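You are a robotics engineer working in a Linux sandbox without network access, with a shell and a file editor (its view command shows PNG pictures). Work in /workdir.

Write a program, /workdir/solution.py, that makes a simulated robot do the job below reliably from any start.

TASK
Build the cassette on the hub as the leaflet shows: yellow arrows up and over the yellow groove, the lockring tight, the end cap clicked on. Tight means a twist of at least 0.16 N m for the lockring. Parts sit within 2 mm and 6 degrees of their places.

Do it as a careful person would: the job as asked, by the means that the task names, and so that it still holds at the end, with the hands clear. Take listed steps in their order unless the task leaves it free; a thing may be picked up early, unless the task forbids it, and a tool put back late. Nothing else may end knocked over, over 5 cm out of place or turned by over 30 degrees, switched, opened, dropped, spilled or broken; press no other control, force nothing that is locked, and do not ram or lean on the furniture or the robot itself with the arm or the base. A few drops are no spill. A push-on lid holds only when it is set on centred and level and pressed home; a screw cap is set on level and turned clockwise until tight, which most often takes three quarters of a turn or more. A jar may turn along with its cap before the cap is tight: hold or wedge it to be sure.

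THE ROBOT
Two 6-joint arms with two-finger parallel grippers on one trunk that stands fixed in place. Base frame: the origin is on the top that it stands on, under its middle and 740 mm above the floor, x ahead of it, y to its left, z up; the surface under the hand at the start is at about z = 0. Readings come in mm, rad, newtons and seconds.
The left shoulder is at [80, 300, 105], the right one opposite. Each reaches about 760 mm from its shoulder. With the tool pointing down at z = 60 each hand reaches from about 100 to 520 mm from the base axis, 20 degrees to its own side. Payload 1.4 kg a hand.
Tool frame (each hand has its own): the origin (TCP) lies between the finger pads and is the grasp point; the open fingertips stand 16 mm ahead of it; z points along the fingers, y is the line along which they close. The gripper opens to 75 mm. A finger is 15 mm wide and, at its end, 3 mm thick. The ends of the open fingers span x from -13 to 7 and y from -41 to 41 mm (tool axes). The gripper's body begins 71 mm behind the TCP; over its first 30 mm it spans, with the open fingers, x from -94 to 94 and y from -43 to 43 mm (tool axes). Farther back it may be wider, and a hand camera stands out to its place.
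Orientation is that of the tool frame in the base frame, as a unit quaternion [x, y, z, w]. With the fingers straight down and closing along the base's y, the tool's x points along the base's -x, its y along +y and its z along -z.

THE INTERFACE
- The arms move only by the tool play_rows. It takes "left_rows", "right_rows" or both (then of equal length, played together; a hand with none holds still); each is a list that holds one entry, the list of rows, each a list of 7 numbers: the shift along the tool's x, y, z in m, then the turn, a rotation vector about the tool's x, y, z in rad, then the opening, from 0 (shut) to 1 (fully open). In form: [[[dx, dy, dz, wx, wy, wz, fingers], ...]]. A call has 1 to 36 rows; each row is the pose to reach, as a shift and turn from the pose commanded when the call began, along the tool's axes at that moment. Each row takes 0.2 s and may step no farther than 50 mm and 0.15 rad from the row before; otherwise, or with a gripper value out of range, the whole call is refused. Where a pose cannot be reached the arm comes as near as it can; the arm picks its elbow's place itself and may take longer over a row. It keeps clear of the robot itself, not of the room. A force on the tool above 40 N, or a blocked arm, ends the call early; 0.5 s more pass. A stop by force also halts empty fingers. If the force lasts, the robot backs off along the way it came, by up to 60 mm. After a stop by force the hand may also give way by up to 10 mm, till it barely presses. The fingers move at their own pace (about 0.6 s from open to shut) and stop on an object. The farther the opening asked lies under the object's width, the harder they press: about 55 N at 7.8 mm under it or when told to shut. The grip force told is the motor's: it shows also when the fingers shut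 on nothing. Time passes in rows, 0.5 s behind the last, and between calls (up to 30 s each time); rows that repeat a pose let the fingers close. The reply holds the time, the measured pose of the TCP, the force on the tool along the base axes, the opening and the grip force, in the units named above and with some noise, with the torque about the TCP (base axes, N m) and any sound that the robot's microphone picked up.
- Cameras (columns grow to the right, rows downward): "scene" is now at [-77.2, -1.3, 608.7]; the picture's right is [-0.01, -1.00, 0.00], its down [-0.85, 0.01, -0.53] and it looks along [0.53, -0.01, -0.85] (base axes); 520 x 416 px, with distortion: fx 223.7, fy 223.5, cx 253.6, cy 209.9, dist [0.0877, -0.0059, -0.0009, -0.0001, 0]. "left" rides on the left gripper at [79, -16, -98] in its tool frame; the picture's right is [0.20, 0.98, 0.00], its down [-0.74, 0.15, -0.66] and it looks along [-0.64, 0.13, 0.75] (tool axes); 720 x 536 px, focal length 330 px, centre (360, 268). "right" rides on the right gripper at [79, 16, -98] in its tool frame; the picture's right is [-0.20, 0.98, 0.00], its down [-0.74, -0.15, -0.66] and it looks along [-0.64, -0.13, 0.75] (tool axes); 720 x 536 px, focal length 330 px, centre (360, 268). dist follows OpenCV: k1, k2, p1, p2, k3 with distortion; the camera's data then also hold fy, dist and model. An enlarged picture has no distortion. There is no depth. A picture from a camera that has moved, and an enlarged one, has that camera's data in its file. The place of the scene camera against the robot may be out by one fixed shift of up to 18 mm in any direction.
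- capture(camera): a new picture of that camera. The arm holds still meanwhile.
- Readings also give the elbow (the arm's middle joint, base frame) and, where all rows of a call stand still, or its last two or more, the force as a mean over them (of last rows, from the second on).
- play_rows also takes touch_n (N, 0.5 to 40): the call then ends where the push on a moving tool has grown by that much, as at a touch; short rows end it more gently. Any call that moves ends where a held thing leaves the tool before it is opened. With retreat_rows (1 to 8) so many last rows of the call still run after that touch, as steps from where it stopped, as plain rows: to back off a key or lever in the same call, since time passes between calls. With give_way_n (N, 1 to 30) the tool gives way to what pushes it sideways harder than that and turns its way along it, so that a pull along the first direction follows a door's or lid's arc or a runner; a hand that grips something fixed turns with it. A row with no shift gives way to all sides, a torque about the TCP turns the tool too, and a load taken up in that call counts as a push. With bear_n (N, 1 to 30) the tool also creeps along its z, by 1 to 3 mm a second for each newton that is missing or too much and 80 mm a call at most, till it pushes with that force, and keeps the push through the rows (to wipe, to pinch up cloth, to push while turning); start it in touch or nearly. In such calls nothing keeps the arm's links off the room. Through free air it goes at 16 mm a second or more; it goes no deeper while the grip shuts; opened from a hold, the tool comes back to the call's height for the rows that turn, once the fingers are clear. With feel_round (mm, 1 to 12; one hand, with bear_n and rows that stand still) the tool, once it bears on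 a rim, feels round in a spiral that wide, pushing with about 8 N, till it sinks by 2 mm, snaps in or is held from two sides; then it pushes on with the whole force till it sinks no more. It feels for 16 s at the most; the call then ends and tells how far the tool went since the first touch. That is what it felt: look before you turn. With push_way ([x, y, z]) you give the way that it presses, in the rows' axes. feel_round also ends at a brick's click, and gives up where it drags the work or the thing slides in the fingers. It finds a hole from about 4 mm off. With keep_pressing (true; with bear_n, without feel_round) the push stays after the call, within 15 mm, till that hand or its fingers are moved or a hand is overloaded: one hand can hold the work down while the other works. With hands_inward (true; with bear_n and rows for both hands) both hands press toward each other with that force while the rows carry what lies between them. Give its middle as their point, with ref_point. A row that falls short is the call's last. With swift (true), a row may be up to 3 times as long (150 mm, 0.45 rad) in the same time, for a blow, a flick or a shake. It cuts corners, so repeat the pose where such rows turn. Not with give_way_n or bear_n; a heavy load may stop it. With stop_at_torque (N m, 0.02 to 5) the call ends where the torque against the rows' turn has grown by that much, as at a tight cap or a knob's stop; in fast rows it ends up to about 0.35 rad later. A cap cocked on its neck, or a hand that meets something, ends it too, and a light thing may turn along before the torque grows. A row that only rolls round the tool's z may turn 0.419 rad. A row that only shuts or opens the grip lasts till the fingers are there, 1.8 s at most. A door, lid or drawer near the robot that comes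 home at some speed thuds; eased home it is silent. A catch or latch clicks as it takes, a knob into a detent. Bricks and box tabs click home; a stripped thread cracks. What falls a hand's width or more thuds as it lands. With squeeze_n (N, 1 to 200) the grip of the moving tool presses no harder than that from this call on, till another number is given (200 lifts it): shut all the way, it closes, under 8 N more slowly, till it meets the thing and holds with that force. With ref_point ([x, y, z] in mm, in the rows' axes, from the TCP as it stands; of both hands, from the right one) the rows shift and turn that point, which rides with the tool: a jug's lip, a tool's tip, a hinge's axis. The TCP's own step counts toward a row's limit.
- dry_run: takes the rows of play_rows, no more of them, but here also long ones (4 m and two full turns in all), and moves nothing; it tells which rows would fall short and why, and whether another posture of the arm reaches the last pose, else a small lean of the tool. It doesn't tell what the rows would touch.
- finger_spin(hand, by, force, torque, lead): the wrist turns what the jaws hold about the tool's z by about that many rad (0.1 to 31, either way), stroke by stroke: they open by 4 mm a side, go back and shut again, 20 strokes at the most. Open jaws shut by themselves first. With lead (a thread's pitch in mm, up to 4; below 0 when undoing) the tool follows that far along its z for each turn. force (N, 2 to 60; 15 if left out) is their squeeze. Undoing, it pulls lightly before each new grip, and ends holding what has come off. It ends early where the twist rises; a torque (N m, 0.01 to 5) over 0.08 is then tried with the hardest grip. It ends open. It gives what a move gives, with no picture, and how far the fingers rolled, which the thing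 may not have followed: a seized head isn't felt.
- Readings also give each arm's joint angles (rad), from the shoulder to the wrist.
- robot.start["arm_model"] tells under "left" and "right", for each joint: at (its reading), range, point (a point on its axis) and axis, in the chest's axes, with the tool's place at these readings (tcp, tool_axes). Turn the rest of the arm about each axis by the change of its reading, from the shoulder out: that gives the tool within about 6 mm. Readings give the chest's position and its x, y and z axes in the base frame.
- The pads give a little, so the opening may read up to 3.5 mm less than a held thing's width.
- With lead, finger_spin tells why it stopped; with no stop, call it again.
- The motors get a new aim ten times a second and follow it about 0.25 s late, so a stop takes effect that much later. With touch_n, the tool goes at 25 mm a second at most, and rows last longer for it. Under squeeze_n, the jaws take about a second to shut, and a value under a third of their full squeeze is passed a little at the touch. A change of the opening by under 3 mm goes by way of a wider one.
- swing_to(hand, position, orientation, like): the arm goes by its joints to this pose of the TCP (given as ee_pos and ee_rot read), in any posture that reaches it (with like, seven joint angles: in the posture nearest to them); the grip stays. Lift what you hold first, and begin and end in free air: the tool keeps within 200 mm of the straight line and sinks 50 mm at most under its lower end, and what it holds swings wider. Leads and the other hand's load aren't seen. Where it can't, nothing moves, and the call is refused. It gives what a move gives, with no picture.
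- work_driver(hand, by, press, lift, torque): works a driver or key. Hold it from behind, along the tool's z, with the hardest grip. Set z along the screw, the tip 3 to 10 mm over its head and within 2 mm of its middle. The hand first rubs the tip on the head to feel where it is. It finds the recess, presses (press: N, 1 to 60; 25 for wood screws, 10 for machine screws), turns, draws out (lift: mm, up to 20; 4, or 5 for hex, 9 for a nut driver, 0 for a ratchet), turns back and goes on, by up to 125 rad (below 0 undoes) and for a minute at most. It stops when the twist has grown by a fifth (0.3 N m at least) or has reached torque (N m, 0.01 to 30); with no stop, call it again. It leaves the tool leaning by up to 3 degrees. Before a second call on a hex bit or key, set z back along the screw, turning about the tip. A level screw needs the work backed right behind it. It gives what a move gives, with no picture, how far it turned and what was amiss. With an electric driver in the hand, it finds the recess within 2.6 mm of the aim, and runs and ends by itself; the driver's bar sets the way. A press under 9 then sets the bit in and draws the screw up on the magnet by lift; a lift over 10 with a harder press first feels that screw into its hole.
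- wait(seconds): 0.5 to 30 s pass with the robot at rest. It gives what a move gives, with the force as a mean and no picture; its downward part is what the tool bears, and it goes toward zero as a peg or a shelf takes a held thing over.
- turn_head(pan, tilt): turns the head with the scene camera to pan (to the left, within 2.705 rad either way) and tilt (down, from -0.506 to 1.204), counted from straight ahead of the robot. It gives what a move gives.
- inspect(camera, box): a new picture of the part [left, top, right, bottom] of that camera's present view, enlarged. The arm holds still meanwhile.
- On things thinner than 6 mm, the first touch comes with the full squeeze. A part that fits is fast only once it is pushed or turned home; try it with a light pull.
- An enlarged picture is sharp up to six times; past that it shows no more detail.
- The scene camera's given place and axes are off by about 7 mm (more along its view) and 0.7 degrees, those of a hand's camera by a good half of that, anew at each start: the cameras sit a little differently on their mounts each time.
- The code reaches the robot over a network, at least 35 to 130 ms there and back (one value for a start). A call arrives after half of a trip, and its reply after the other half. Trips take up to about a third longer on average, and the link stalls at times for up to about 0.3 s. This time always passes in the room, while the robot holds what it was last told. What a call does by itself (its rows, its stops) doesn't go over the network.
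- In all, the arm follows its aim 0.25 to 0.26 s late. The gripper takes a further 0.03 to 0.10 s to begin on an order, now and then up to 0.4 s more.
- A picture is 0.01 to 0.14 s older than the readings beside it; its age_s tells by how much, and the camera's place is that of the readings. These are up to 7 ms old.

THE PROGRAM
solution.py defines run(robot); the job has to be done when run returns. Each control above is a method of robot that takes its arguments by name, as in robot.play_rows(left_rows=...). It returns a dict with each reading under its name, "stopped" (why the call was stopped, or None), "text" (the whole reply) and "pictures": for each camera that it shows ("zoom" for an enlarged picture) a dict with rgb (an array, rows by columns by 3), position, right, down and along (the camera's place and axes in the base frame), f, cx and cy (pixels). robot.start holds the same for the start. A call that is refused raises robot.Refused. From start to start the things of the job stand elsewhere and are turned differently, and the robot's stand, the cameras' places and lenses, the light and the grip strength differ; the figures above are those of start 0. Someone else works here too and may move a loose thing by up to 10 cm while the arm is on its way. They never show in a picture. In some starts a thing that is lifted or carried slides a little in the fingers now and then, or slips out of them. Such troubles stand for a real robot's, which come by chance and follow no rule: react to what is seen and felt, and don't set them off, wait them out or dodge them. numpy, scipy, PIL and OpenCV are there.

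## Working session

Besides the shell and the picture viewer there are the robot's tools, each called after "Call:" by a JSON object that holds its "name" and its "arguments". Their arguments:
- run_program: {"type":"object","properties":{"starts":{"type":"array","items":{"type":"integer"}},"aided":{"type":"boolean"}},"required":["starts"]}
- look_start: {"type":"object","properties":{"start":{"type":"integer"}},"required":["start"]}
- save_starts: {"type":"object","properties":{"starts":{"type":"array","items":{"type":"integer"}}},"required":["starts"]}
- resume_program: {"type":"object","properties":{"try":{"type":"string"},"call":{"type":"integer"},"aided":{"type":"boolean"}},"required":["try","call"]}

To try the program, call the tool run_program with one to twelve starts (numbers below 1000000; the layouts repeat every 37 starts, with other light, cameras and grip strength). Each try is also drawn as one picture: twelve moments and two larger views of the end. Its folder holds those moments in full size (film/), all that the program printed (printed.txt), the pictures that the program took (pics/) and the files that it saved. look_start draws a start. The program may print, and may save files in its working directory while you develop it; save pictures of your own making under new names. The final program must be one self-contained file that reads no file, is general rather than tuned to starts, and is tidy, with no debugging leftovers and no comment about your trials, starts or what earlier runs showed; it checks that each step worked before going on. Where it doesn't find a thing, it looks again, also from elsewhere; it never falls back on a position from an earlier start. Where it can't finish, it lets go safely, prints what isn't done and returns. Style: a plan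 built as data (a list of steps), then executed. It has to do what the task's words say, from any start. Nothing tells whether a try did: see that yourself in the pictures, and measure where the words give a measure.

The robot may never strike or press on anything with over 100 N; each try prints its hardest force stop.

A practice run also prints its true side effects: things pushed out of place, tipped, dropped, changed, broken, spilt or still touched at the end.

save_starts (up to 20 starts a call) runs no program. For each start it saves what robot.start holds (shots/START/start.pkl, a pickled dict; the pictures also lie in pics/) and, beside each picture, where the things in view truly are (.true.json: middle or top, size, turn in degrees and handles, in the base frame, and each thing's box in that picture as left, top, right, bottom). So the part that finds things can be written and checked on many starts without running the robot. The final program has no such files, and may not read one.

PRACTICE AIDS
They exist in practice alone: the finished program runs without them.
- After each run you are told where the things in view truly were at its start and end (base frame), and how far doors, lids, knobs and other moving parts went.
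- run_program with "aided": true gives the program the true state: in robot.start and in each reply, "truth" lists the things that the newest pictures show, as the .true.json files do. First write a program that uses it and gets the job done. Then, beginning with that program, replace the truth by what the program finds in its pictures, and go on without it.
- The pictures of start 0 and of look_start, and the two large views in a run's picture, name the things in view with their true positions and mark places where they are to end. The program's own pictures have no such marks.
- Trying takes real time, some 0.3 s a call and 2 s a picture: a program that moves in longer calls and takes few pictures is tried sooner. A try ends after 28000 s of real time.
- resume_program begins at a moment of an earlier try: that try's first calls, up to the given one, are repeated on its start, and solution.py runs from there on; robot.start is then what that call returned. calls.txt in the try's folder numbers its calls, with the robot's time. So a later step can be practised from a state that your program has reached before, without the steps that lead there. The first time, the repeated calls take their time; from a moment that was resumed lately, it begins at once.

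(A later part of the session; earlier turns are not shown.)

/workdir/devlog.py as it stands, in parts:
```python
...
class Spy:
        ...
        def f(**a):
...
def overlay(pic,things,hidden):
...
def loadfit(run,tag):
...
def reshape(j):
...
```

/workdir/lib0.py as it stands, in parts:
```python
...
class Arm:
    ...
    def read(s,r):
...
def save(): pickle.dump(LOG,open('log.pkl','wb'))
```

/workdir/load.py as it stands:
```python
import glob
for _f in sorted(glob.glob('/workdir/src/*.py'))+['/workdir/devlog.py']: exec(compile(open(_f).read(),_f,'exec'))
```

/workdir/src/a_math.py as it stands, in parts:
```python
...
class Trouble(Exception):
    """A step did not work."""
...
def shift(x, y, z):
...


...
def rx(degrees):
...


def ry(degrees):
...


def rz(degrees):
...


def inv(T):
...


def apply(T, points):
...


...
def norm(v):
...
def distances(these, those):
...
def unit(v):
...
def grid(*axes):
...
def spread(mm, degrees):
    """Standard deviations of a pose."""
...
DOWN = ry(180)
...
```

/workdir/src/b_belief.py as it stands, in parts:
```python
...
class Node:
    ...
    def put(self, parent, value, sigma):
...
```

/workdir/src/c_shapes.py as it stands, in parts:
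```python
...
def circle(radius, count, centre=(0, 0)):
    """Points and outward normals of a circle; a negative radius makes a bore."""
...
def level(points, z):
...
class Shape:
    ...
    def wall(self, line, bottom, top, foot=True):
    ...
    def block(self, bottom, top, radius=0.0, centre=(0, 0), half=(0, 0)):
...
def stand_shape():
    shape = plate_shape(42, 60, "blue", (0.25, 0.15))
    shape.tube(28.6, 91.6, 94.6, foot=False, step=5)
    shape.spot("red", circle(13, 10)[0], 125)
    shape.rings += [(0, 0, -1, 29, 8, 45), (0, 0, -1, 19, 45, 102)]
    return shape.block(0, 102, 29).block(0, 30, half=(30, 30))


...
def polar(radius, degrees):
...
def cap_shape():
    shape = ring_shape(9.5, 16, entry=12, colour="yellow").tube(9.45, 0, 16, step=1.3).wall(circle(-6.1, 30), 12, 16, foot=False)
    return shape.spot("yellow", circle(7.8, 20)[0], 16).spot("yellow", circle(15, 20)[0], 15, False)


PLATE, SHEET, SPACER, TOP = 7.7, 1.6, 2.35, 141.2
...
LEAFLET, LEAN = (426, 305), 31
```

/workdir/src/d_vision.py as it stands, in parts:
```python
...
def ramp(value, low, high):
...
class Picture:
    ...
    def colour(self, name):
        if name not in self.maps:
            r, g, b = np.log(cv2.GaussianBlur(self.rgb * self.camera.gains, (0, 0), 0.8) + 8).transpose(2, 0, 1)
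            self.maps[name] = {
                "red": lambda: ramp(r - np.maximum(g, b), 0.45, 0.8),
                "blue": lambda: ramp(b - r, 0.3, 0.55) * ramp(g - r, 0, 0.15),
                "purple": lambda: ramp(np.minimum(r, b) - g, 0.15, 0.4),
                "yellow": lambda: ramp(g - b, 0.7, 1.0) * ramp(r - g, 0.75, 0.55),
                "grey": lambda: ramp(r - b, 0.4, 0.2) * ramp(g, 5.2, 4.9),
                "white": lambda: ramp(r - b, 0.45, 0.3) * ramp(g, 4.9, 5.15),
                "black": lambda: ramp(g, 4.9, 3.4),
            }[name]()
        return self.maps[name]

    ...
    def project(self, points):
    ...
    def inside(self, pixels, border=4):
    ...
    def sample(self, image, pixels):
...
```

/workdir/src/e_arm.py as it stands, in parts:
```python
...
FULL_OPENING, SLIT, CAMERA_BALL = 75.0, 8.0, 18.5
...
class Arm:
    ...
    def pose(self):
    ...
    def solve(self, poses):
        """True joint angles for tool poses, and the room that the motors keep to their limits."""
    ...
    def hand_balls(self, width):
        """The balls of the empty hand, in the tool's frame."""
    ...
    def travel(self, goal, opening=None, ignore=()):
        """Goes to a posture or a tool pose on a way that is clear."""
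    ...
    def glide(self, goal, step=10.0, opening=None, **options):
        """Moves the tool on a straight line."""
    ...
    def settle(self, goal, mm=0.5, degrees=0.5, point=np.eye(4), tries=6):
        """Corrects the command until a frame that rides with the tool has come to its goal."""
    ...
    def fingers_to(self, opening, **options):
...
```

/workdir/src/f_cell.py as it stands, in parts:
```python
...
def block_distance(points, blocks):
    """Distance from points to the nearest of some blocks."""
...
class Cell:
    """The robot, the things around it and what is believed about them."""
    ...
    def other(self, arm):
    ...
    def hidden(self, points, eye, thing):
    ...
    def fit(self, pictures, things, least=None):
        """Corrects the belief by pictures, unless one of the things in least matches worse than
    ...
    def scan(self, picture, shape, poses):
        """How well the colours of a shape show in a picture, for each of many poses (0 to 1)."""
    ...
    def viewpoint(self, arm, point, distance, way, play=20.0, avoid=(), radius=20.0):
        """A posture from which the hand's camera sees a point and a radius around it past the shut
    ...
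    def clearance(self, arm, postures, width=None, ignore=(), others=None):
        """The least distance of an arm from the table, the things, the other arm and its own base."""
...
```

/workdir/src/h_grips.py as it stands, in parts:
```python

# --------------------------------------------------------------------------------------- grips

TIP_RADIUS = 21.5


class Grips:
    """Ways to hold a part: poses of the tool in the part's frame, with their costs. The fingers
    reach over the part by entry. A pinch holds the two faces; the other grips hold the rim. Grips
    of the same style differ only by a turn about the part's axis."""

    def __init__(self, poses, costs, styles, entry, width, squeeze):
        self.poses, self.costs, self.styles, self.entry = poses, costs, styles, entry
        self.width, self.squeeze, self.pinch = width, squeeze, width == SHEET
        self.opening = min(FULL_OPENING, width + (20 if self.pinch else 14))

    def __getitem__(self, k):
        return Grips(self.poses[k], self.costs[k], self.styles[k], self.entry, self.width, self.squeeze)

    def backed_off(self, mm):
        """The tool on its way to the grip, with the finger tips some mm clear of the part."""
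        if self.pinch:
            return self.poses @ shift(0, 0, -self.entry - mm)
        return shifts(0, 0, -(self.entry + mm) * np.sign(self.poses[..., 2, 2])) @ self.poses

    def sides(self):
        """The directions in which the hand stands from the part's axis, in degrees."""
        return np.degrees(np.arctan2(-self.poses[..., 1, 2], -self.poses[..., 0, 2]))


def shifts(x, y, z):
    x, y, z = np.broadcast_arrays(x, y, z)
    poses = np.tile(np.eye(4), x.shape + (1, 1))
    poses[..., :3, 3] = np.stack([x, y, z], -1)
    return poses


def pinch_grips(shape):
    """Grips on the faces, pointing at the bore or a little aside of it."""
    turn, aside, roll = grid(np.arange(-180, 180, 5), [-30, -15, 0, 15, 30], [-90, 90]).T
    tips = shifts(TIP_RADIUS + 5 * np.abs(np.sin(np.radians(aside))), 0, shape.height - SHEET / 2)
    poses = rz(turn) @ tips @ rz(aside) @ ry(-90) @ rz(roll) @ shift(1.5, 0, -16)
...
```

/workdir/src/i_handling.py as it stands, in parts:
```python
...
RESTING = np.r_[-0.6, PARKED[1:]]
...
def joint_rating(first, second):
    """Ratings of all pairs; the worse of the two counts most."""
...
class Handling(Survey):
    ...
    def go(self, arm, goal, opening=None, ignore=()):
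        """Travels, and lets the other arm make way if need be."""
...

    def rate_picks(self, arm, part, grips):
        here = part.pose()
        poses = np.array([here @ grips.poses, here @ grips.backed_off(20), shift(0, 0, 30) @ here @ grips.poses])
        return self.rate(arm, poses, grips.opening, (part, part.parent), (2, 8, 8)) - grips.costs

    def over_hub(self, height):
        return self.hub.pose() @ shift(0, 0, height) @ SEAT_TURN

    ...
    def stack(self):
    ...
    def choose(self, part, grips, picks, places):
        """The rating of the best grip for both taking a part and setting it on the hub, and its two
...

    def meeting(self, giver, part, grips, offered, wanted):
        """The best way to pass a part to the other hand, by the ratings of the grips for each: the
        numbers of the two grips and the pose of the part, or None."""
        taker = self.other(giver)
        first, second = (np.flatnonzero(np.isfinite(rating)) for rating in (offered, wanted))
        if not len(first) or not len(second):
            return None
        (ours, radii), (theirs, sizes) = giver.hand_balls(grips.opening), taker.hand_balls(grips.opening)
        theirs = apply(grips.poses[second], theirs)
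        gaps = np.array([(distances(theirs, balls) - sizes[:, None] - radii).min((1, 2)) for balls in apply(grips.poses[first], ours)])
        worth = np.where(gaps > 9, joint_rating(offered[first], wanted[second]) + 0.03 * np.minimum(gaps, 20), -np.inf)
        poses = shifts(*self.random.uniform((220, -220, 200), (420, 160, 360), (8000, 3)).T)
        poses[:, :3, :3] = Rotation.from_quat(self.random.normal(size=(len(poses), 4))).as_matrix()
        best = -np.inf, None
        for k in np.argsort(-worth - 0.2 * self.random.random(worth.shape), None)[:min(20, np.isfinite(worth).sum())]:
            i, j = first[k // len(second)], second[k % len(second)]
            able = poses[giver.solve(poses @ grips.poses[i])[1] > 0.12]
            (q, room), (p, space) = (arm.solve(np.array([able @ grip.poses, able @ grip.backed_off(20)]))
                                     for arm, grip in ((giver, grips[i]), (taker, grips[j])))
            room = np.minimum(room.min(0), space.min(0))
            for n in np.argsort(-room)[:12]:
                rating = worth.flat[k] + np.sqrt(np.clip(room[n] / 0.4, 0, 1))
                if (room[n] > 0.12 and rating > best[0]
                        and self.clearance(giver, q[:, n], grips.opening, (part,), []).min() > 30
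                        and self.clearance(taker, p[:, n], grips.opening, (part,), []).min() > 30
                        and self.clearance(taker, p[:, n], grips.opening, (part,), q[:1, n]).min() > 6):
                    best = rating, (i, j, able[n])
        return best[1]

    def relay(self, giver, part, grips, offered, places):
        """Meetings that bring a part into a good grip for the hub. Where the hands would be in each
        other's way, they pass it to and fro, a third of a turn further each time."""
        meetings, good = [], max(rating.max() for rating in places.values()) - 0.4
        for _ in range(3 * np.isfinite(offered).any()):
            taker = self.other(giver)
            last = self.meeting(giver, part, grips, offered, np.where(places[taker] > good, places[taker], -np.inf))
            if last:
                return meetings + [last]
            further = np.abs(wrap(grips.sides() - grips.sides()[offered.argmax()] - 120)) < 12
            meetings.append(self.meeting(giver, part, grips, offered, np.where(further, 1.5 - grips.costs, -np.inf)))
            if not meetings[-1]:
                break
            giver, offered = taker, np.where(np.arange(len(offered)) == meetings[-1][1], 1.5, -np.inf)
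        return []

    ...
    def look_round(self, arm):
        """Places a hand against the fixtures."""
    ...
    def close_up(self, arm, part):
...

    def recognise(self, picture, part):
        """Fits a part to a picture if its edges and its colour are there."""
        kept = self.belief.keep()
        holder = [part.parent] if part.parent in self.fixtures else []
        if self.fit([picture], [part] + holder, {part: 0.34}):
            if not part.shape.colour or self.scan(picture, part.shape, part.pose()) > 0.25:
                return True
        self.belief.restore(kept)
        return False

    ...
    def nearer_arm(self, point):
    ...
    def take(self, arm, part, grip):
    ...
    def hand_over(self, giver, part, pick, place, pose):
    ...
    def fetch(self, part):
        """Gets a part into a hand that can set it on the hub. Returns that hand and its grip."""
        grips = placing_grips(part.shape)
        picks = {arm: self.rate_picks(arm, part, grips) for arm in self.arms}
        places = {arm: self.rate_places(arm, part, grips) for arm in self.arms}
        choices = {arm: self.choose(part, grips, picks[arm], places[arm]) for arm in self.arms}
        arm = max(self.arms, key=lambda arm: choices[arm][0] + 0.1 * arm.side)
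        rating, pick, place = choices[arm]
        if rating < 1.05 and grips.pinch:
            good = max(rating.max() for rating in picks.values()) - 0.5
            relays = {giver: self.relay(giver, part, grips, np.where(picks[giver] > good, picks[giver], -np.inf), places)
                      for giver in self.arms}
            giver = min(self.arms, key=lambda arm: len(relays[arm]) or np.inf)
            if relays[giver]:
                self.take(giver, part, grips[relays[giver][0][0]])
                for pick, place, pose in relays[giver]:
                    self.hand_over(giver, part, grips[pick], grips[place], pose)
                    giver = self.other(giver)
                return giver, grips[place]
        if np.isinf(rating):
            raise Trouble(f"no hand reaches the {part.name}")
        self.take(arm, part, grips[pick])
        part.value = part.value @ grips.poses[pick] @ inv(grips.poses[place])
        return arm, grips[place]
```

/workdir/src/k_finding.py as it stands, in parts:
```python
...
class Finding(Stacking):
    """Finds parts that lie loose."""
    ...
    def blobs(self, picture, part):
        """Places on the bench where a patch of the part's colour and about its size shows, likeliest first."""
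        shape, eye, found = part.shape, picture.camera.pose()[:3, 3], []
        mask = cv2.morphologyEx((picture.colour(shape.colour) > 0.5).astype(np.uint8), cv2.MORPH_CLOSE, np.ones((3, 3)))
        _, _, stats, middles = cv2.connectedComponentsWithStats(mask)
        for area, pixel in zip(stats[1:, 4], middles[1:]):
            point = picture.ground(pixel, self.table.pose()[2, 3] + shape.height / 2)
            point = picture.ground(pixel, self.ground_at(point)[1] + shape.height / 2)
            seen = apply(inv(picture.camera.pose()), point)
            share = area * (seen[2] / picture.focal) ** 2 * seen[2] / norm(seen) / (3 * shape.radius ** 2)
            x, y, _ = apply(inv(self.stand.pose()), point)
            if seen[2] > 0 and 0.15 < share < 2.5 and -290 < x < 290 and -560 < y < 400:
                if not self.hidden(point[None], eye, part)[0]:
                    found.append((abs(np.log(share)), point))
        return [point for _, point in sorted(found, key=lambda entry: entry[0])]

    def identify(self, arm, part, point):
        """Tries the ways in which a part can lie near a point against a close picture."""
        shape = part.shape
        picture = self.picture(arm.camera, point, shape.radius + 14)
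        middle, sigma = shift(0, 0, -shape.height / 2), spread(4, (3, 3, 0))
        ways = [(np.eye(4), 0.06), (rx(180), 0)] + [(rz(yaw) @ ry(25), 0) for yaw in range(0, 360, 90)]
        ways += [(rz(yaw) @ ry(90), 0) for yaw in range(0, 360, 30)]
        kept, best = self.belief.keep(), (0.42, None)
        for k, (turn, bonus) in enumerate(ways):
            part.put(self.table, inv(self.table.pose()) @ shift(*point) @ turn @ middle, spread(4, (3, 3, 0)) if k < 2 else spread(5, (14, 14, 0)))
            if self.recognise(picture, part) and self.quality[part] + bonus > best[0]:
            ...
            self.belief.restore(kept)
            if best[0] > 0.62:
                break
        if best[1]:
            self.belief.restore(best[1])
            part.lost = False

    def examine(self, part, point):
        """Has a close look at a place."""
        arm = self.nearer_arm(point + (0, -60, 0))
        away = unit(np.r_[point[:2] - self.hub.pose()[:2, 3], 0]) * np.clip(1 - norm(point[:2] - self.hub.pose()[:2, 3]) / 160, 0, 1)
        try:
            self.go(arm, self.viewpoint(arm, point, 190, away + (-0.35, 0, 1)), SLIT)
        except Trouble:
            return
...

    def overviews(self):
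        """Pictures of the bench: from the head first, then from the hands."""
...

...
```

View /tmp/m.png

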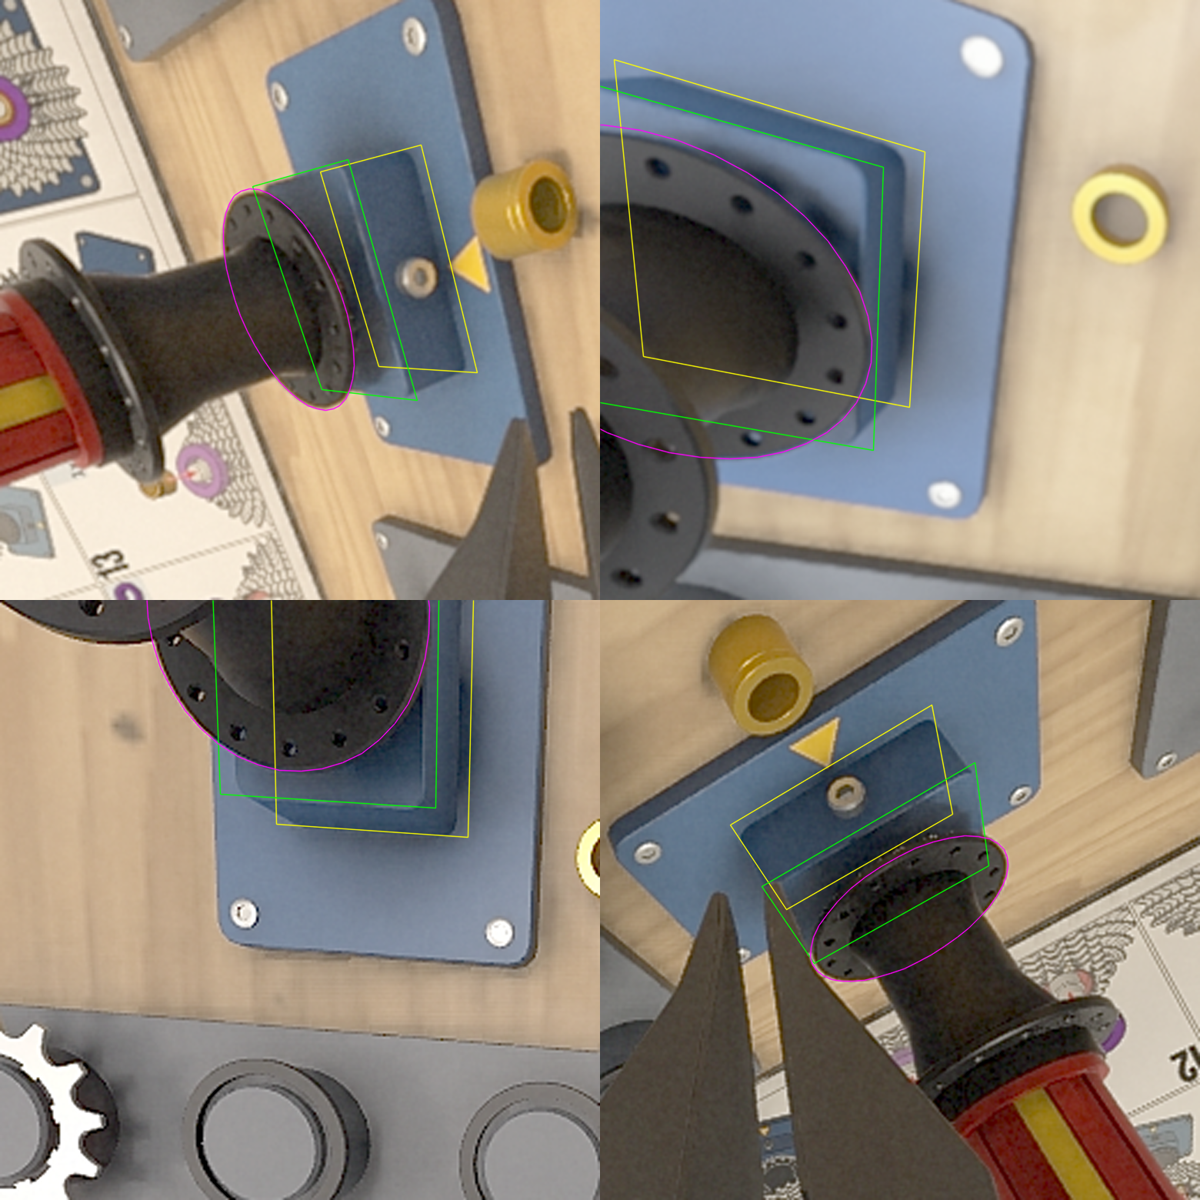

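```bash
cd /workdir; python - <<'E'
def sub(f,a,b):
    s=open(f).read();assert s.count(a)==1,(f,a,s.count(a));open(f,'w').write(s.replace(a,b))
sub('src/c_shapes.py','''    return shape.block(0, 102, 29).block(0, 30, half=(30, 30))''','''    return shape.block(0, 30, half=(23, 30)).block(36, 46, 29).block(30, 102, 22).block(88, 96, 29)''')
sub('src/c_shapes.py','''.wall(circle(-6.1, 30), 12, 16, foot=False)
''','''.wall(circle(-6.1, 30), 16, 16)
    shape.wall(circle(-7.7, 30), 0, 0)
''')
sub('src/d_vision.py','''"yellow": lambda: ramp(g - b, 0.7, 1.0) * ramp(r - g, 0.75, 0.55),''','''"yellow": lambda: np.maximum(ramp(g - b, 0.7, 1.0) * ramp(r - g, 0.75, 0.55),
                                             ramp(self.rgb[..., 1], 235, 245) * ramp(self.rgb[..., 2], 205, 190)),''')
open('src/h_grips.py','w').write('''

# --------------------------------------------------------------------------------------- grips

TIP_RADIUS, PAD = 21.5, 11.5
FINGER_CORNERS = np.array([(3, 15.2), (5.1, 3), (-7, 16), (-27, -10)])


class Grips:
    """Ways to hold a part: poses of the tool in the part's frame, with their costs. The fingers
    reach over the part by entry. A pinch holds the two faces; the other grips hold the rim. Grips
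    of the same style differ only by a turn about the part's axis."""

    def __init__(self, poses, costs, styles, entry, width, squeeze):
        self.poses, self.costs, self.styles, self.entry = poses, costs, styles, entry
        self.width, self.squeeze, self.pinch = width, squeeze, width == SHEET
        self.opening = min(FULL_OPENING, width + (20 if self.pinch else 13))

    def __getitem__(self, k):
        return Grips(self.poses[k], self.costs[k], self.styles[k], self.entry, self.width, self.squeeze)

    def backed_off(self, mm):
        """The tool on its way to the grip, with the finger tips some mm short of the part."""
        return self.poses @ shift(0, 0, -self.entry - mm)

    def sides(self):
        """The directions in which the hand stands from the part's axis, in degrees."""
        return np.degrees(np.arctan2(-self.poses[..., 1, 2], -self.poses[..., 0, 2]))


def shifts(x, y, z):
    x, y, z = np.broadcast_arrays(x, y, z)
    poses = np.tile(np.eye(4), x.shape + (1, 1))
    poses[..., :3, 3] = np.stack([x, y, z], -1)
    return poses


def pinch_grips(shape):
    """Grips on the faces, pointing at the bore or a little aside of it."""
    turn, aside, roll = grid(np.arange(-180, 180, 5), [-30, -15, 0, 15, 30], [-90, 90]).T
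    tips = shifts(TIP_RADIUS + 5 * np.abs(np.sin(np.radians(aside))), 0, shape.height - SHEET / 2)
    poses = rz(turn) @ tips @ rz(aside) @ ry(-90) @ rz(roll) @ shift(1.5, 0, -16)
    return Grips(poses, np.abs(aside) * 3 / shape.teeth ** 2, aside + roll * 10, shape.radius - TIP_RADIUS, SHEET, 200)


def rim_grips(shape, depths, leans):
    """Grips across the part from above, with the fingers reaching below its top by one of the
    depths; the first depth is the best. On a sprocket the pads meet two teeth."""
    turns, odd = np.arange(0, 360, 10.0), shape.teeth % 2
    if shape.teeth:
        count = shape.teeth * (1 + odd)
        turns = 360 / count * (np.arange(count) + odd / 2) + 90
    turn, lean, depth = grid(turns, leans, depths).T
    drop = (polar(1, lean) @ (FINGER_CORNERS - (-0.8, PAD))[:, ::-1].T).max(1)
    pads = shifts(2.2 * odd * np.sign(np.sin(np.radians((turn + 90) * shape.teeth))), 0, shape.height - depth + drop)
    poses = rz(turn) @ pads @ ry(-lean) @ DOWN @ shift(0.8, 0, -PAD)
    costs = np.sqrt(np.abs(lean - 27) + 4) / 12 - 1 / 6 + 0.3 * (depth != depths[0])
    return Grips(poses, costs, lean + depth / 100, max(depths) + 2, 2 * shape.radius, 25)


def placing_grips(shape):
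    """The grips with which a part can be set on the hub."""
    if shape.colour:
        return rim_grips(shape, (8.5,) if shape.entry else (6.3, 4), (-30, -15, 0, 10, 20, 27, 34, 42, 50, 62, 75, 90))
    if shape.radius > 31:
        return pinch_grips(shape)
    return rim_grips(shape, (3.8 if shape.teeth == 11 else 4.8,), (20, 27, 34, 42, 50))


def underside_grips(shape):
    """Grips for a part that lies upside down or on its side."""
    grips = rim_grips(shape, (7 if shape.entry else 9.5,), (-30, -15, 0, 15, 27, 42, 60, 75, 90))
    grips.poses = shift(0, 0, shape.height) @ rx(180) @ grips.poses
    return grips
''')
s=open('src/i_handling.py').read()
s=s.replace('''    def rate_picks(self, arm, part, grips):
        here = part.pose()
''','''    def rate_picks(self, arm, part, grips, here=None):
        """Ratings of grips for taking a part from where it is, or from another pose."""
        here = part.pose() if here is None else here
''').replace("grips.opening, (part, part.parent), (2, 8, 8))","grips.opening, (part, self.holder(part)), (1.5, 8, 8))")
s=s.replace('''    def over_hub(self''','''    def holder(self, part):
        return part.parent if part.parent in self.fixtures else None

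    def over_hub(self''')
s=s.replace('''        holder = [part.parent] if part.parent in self.fixtures else []
        if self.fit([picture], [part] + holder, {part: 0.34}):''','''        if self.fit([picture], list(filter(None, (part, self.holder(part)))), {part: 0.34}):''')
s=s.replace('''            if not part.shape.colour or self.scan(picture, part.shape, part.pose()) > 0.25:''','''            if not part.shape.colour or self.tinted(picture, part):''')
s=s.replace('''    def recognise(self''','''    def tinted(self, picture, part):
        """Whether a part's colour shows where the part is believed to be."""
        shape = part.shape
        body = apply(part.pose(), np.vstack([level(circle(0.85 * shape.radius, 20)[0], z * shape.height) for z in (0.5, 0.7, 0.9)]))
        body = body[~self.hidden(body, picture.camera.pose()[:3, 3], part)]
        return len(body) > 0 and picture.sample(picture.colour(shape.colour), picture.project(body)).mean() > 0.4

    def recognise(self''')
a=s.index('    def meeting');b=s.index('    def relay')
s=s[:a]+'''    def meeting(self, giver, part, ours, offered, theirs, wanted):
        """The best way to pass a part to the other hand, by the ratings of the grips for each: the
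        numbers of the two grips and the pose of the part, or None."""
        taker = self.other(giver)
        first, second = (np.flatnonzero(np.isfinite(rating)) for rating in (offered, wanted))
        if not len(first) or not len(second):
            return None
        (these, radii), (those, sizes) = giver.hand_balls(ours.opening), taker.hand_balls(theirs.opening)
        needed = radii + 0.035 * norm(these) + (sizes + 0.035 * norm(those))[:, None] + 1
        those = apply(theirs.poses[second], those)
        gaps = np.array([(distances(those, balls) - needed).min((1, 2)) for balls in apply(ours.poses[first], these)])
        worth = np.where(gaps > 0, joint_rating(offered[first], wanted[second]) + 0.04 * np.minimum(gaps, 12), -np.inf)
        poses = shifts(*self.random.uniform((220, -220, 180), (420, 160, 340), (8000, 3)).T)
        poses[:, :3, :3] = Rotation.from_quat(self.random.normal(size=(len(poses), 4))).as_matrix()
        best = -np.inf, None
        for k in np.argsort(-worth - 0.2 * self.random.random(worth.shape), None)[:min(20, np.isfinite(worth).sum())]:
            i, j = first[k // len(second)], second[k % len(second)]
            able = poses[giver.solve(poses @ ours.poses[i])[1] > 0.12]
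            (q, room), (p, space) = (arm.solve(np.array([able @ grip.poses, able @ grip.backed_off(20)]))
                                     for arm, grip in ((giver, ours[i]), (taker, theirs[j])))
            room = np.minimum(room.min(0), space.min(0))
            for n in np.argsort(-room)[:12]:
                rating = worth.flat[k] + np.sqrt(np.clip(room[n] / 0.4, 0, 1))
                if (room[n] > 0.12 and rating > best[0]
                        and self.clearance(giver, q[:, n], ours.opening, (part,), []).min() > 30
                        and self.clearance(taker, p[:, n], theirs.opening, (part,), []).min() > 30
                        and (self.clearance(taker, p[:, n], theirs.opening, (part,), q[:1, n]) > (2, 12)).all()):
                    best = rating, (i, j, able[n])
        return best[1]

'''+s[b:]
s=s.replace("self.meeting(giver, part, grips, offered, np.where(","self.meeting(giver, part, grips, offered, grips, np.where(")
s=s.replace('''        if np.isinf(rating):
            raise Trouble(f"no hand reaches the {part.name}")
        self.take(arm, part, grips[pick])
        part.value = part.value @ grips.poses[pick] @ inv(grips.poses[place])
        return arm, grips[place]
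''','''        if np.isinf(rating):
            return None, None
        self.take(arm, part, grips[pick])
        part.value = part.value @ grips.poses[pick] @ inv(grips.poses[place])
        return arm, grips[place]

    # ---- putting aside

    def free_spot(self, part):
        """A place on the table between the arms with room around it."""
        spots = level(grid(np.arange(150, 400, 10), np.arange(-240, 60, 10)), self.table.pose()[2, 3])
        room = np.min([block_distance(apply(inv(thing.pose()), spots), np.array(thing.shape.bulk)) for thing in self.things
                       if thing.shape.bulk and thing is not part and not thing.lost], 0)
        room = np.minimum(room, norm(spots[:, :2] - self.hub.pose()[:2, 3]) - 90)
        return shift(*spots[(np.minimum(room, 65) - 0.1 * norm(spots[:, :2] - (220, -100))).argmax()])

    def set_down(self, arm, part, grip, spot):
        self.go(arm, shift(0, 0, 30) @ spot @ grip.poses)
        self.look_round(arm)
        self.recognise(self.close_up(arm, part), part)
        arm.glide(shift(0, 0, 6) @ spot @ inv(part.value), 5)
        arm.settle(shift(0, 0, 4) @ spot, 2.5, 3, part.value, 2)
        arm.glide(shift(0, 0, -1) @ spot @ inv(part.value), 2)
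        arm.fingers_to(grip.opening)
        arm.held = None
        part.put(self.table, inv(self.table.pose()) @ shift(*part.pose()[:2, 3], spot[2, 3]) @ rz(0), spread((3, 3, 1), (1, 1, 0)))
        arm.glide(shift(0, 0, 10) @ arm.pose() @ shift(0, 0, -25), 6)

    def stand_up(self, part):
        """Stands a loose part upright at a free spot. If it has to be turned over, it changes hands."""
        spot, tops, unders = self.free_spot(part), placing_grips(part.shape), underside_grips(part.shape)
        settings = {arm: self.rate_picks(arm, part, tops, spot) for arm in self.arms}
        (rating, pick, place), arm = max(((self.choose(part, tops, self.rate_picks(arm, part, tops), settings[arm]), arm)
                                          for arm in self.arms), key=lambda choice: choice[0][0])
        if np.isfinite(rating):
            self.take(arm, part, tops[pick])
            part.value = part.value @ tops.poses[pick] @ inv(tops.poses[place])
            return self.set_down(arm, part, tops[place], spot)
        offers = [(self.rate_picks(arm, part, grips), arm, grips) for arm in self.arms for grips in (unders, tops)]
        for picks, arm, grips in sorted(offers, key=lambda offer: -offer[0].max()):
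            meeting = self.meeting(arm, part, grips, picks, tops, settings[self.other(arm)])
            if meeting:
                self.take(arm, part, grips[meeting[0]])
                self.hand_over(arm, part, grips[meeting[0]], tops[meeting[1]], meeting[2])
                return self.set_down(self.other(arm), part, tops[meeting[1]], spot)
        raise Trouble(f"no hand reaches the {part.name}")
''').replace("spot[2, 3]) @ rz(0), spread","spot[2, 3]), spread")
open('src/i_handling.py','w').write(s)

s=open('src/k_finding.py').read()
s=s.replace('''                if not self.hidden(point[None], eye, part)[0]:''','''                if not self.hidden(point[None], eye, part)[0] and (np.hypot(x + 33, y) > 7 or share > 0.6):''')
a=s.index('    def overviews');
s=s[:a]+'''    def overviews(self, part):
        """Pictures of the bench: from the head first, then from the hands wherever nothing was seen yet."""
        stand = self.stand.pose()
        unseen = apply(stand, level(grid(np.arange(-270, 271, 15), np.arange(-540, 381, 15)), PLATE + 6))
        behind = apply(inv(self.leaflet.parent.pose()), unseen)
        unseen = unseen[((behind[:, 0] < 0) | (np.abs(behind[:, 1]) > LEAFLET[0] / 2)) & (self.room_at(unseen, part) > 5)]
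        for arm in self.arms:
            arm.travel(RESTING)
        for k in range(18):
            if k < 3:
                picture = self.picture(self.scene, apply(stand, (0, (0, -330, 250)[k], 0)), 240)
            else:
                wanted = np.exp(-0.5 * norm((unseen - stand[:3, 3] - (0, -80, 0)) / (150, 300, 1e3)) ** 2)
                point = unseen[(np.exp(-0.5 * (distances(unseen, unseen) / 60) ** 2) @ wanted).argmax()]
                unseen, arm = unseen[norm(unseen - point) > 25], self.nearer_arm(point + (0, -60, 0))
                try:
                    self.go(arm, self.viewpoint(arm, point, 300, self.open_side(point)), SLIT)
                except Trouble:
                    continue
                picture = self.picture(arm.camera)
                self.fit([picture], self.fixtures)
            eye = picture.camera.pose()
            near = (apply(inv(eye), unseen)[:, 2] > 50) & (norm(unseen - eye[:3, 3]) < 1.8 * picture.focal)
            unseen = unseen[~(near & picture.inside(picture.project(unseen), 15) & ~self.hidden(unseen, eye[:3, 3], part))]
            yield picture
            if len(unseen) < 3:
                return

    def find(self, part):
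        """Looks for a loose part until it is recognised from near by."""
        part.lost = True
        for picture in self.overviews(part):
            for point in self.blobs(picture, part)[:3]:
                self.examine(part, point)
                if not part.lost:
                    return
        raise Trouble(f"the {part.name} is not to be found")
'''
s=s.replace('''        away = unit(np.r_[point[:2] - self.hub.pose()[:2, 3], 0]) * np.clip(1 - norm(point[:2] - self.hub.pose()[:2, 3]) / 160, 0, 1)
''','').replace("away + (-0.35, 0, 1))","self.open_side(point) + (-0.3, 0, 0))")
s=s.replace('''    def examine(self''','''    def open_side(self, point):
        """The direction from which a point near the hub is best seen."""
        away = np.r_[point[:2] - self.hub.pose()[:2, 3], 0]
        return unit(away) * np.clip(1 - norm(away) / 160, 0, 1) + (0, 0, 1)

    def examine(self''')
s=s.replace("        middle, sigma = shift(0, 0, -shape.height / 2), spread(4, (3, 3, 0))\n","        middle = shift(0, 0, -shape.height / 2)\n")
s=s.replace("[(np.eye(4), 0.06), (rx(180), 0)]","[(np.eye(4), 0.03), (rx(180), 0)]").replace('''            if best[0] > 0.62:
                break
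''','')
open('src/k_finding.py','w').write(s)
sub('src/i_handling.py','''        room = np.min([block_distance(apply(inv(thing.pose()), spots), np.array(thing.shape.bulk)) for thing in self.things
                       if thing.shape.bulk and thing is not part and not thing.lost], 0)
        room = np.minimum(room, norm(''','''        room = np.minimum(self.room_at(spots, part), norm(''')
sub('src/i_handling.py','''    def free_spot(self''','''    def room_at(self, points, part):
        """How far points are from all things but one part."""
        return np.min([block_distance(apply(inv(thing.pose()), points), np.array(thing.shape.bulk)) for thing in self.things
                       if thing.shape.bulk and thing is not part and not thing.lost], 0)

    def free_spot(self''')
E
cat > t5.py <<'E'
exec(open('load.py').read())
class Job(Finding): pass
import glob
LOGF=open('/dev/null','w');Cell.fit=_fit
Finding.identify=Finding.identify
T=[]
for d in sorted(glob.glob('runs/019_start*')):
  run=d[5:]
  for what in('end cap','lockring'):
    n=[int(l.split()[0])+1 for l in open(d+'/dev.txt') if 'identify' in l and what in l][-1]
    j,ps,th,least=loadfit(run,'%04d'%n);j.__class__=Job;reshape(j);p=ps[0];part=j.parts[what];point=apply(part.pose(),(0,0,part.shape.height/2))
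    j.picture=lambda *a:p;Q=[]
    def rec(pic,part,f=j.recognise):
        ok=f(pic,part);Q.append('%.2f%s'%(j.quality[part],'' if ok else 'x') );return ok
    j.recognise=rec;part.lost=True;arm=[a for a in j.arms if a.camera is p.camera][0]
    j.identify(arm,part,point)
    print(run[4:],what,part.lost,part.pose()[:3,3].round(),part.pose()[:3,2],Q[:2],max(Q[2:6]),max(Q[6:]))
    if what=='end cap': T.append(cv2.resize(overlay(p,[part],j.hidden)[38:498,130:590],(300,300),interpolation=cv2.INTER_AREA))
Image.fromarray(np.vstack([np.hstack(T[i:i+4]) for i in range(0,12,4)])).save('/tmp/m.png')
E
time python t5.py
```

```text
start10 end cap False [451. 206.  10.] [ 0.06  1.   -0.05] ['0.17x', '0.17x'] 0.19x 0.46
start10 lockring False [477. -66.   4.] [0.   0.01 1.  ] ['0.70', '0.40'] 0.67 0.23x
start12 end cap False [ 360. -163.   -1.] [ 0.01 -0.01  1.  ] ['0.55', '0.39'] 0.53 0.24x
start12 lockring False [ 338. -277.    0.] [-0. -0.  1.] ['0.63', '0.27x'] 0.63 0.18x
start13 end cap True [299. -29.   9.] [-0.  0.  1.] ['0.18x', '0.13x'] 0.15x 0.54x
start13 lockring False [163. -85.   1.] [-0. -0.  1.] ['0.62', '0.30x'] 0.62 0.19x
start14 end cap False [253.  32.   3.] [-0.01  0.    1.  ] ['0.42', '0.44'] 0.29x 0.29x
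start14 lockring False [398.  -5.   3.] [0.1  0.01 1.  ] ['0.68', '0.29x'] 0.68 0.25x
start16 end cap False [ 343. -443.    1.] [-0.01  0.    1.  ] ['0.70', '0.44'] 0.40 0.24x
start16 lockring False [ 417. -215.   15.] [0.44 0.02 0.9 ] ['0.16x', '0.15x'] 0.53 0.30x
start20 end cap False [456.  50.  -0.] [ 0.01 -0.    1.  ] ['0.56', '0.27x'] 0.56 0.23x
start20 lockring False [ 478. -285.    3.] [0.47 0.01 0.89] ['0.15x', '0.15x'] 0.50 0.32x
start21 end cap True [308. -26.   9.] [-0.  0.  1.] ['0.18x', '0.10x'] 0.49x 0.38x
start21 lockring False [301.  38.   6.] [-0.27  0.17  0.95] ['0.58', '0.17x'] 0.60 0.25x
start28 end cap False [ 188. -226.    0.] [ 0.01 -0.01  1.  ] ['0.53', '0.41'] 0.41 0.20x
start28 lockring False [ 430. -134.    8.] [ 0.1  -0.01  1.  ] ['0.60', '0.23x'] 0.60 0.15x
start30 end cap False [305. -32.  12.] [-0.99 -0.12  0.01] ['0.43', '0.31x'] 0.45 0.59
start30 lockring False [ 488. -243.   12.] [-0.  0.  1.] ['0.69', '0.28x'] 0.70 0.16x
start31 end cap False [ 441. -255.    7.] [-0.01  0.    1.  ] ['0.73', '0.29x'] 0.56 0.24x
start31 lockring False [ 194. -429.    3.] [0.01 0.01 1.  ] ['0.60', '0.32x'] 0.60 0.19x
start7 end cap False [ 240. -383.    2.] [-0.01  0.    1.  ] ['0.68', '0.33x'] 0.62 0.46
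start7 lockring False [ 385. -215.    2.] [0.11 0.   0.99] ['0.63', '0.26x'] 0.64 0.17x
start9 end cap False [417.  -2.   2.] [-0.01 -0.01  1.  ] ['0.62', '0.27x'] 0.55 0.22x
start9 lockring False [201.   9.   2.] [-0.02 -0.    1.  ] ['0.58', '0.33x'] 0.59 0.28x
real	1m53.774s
user	3m6.406s
sys	0m0.261s
```

```bash
cd /workdir; ls; ls src; wc -l src/*.py
```

```text
G.pkl
aik.py
ba1.py
build.py
dev.py
devlog.py
eng.py
fm.npy
g1.py
g2.py
g3.py
lib0.py
load.py
mont.py
old
pics
r1.py
r2.py
resume.txt
runs
shots
solution.py
src
start0
t.py
t2.py
t3.py
t4.py
t5.py
top.py
x1.py
x2.py
x3.py
x4.py
x5.py
a_math.py
b_belief.py
c_shapes.py
d_vision.py
e_arm.py
f_cell.py
g_survey.py
h_grips.py
i_handling.py
j_stacking.py
k_finding.py
  182 src/a_math.py
  120 src/b_belief.py
  267 src/c_shapes.py
  216 src/d_vision.py
  196 src/e_arm.py
  156 src/f_cell.py
  100 src/g_survey.py
   74 src/h_grips.py
  303 src/i_handling.py
  132 src/j_stacking.py
  102 src/k_finding.py
 1848 total
```

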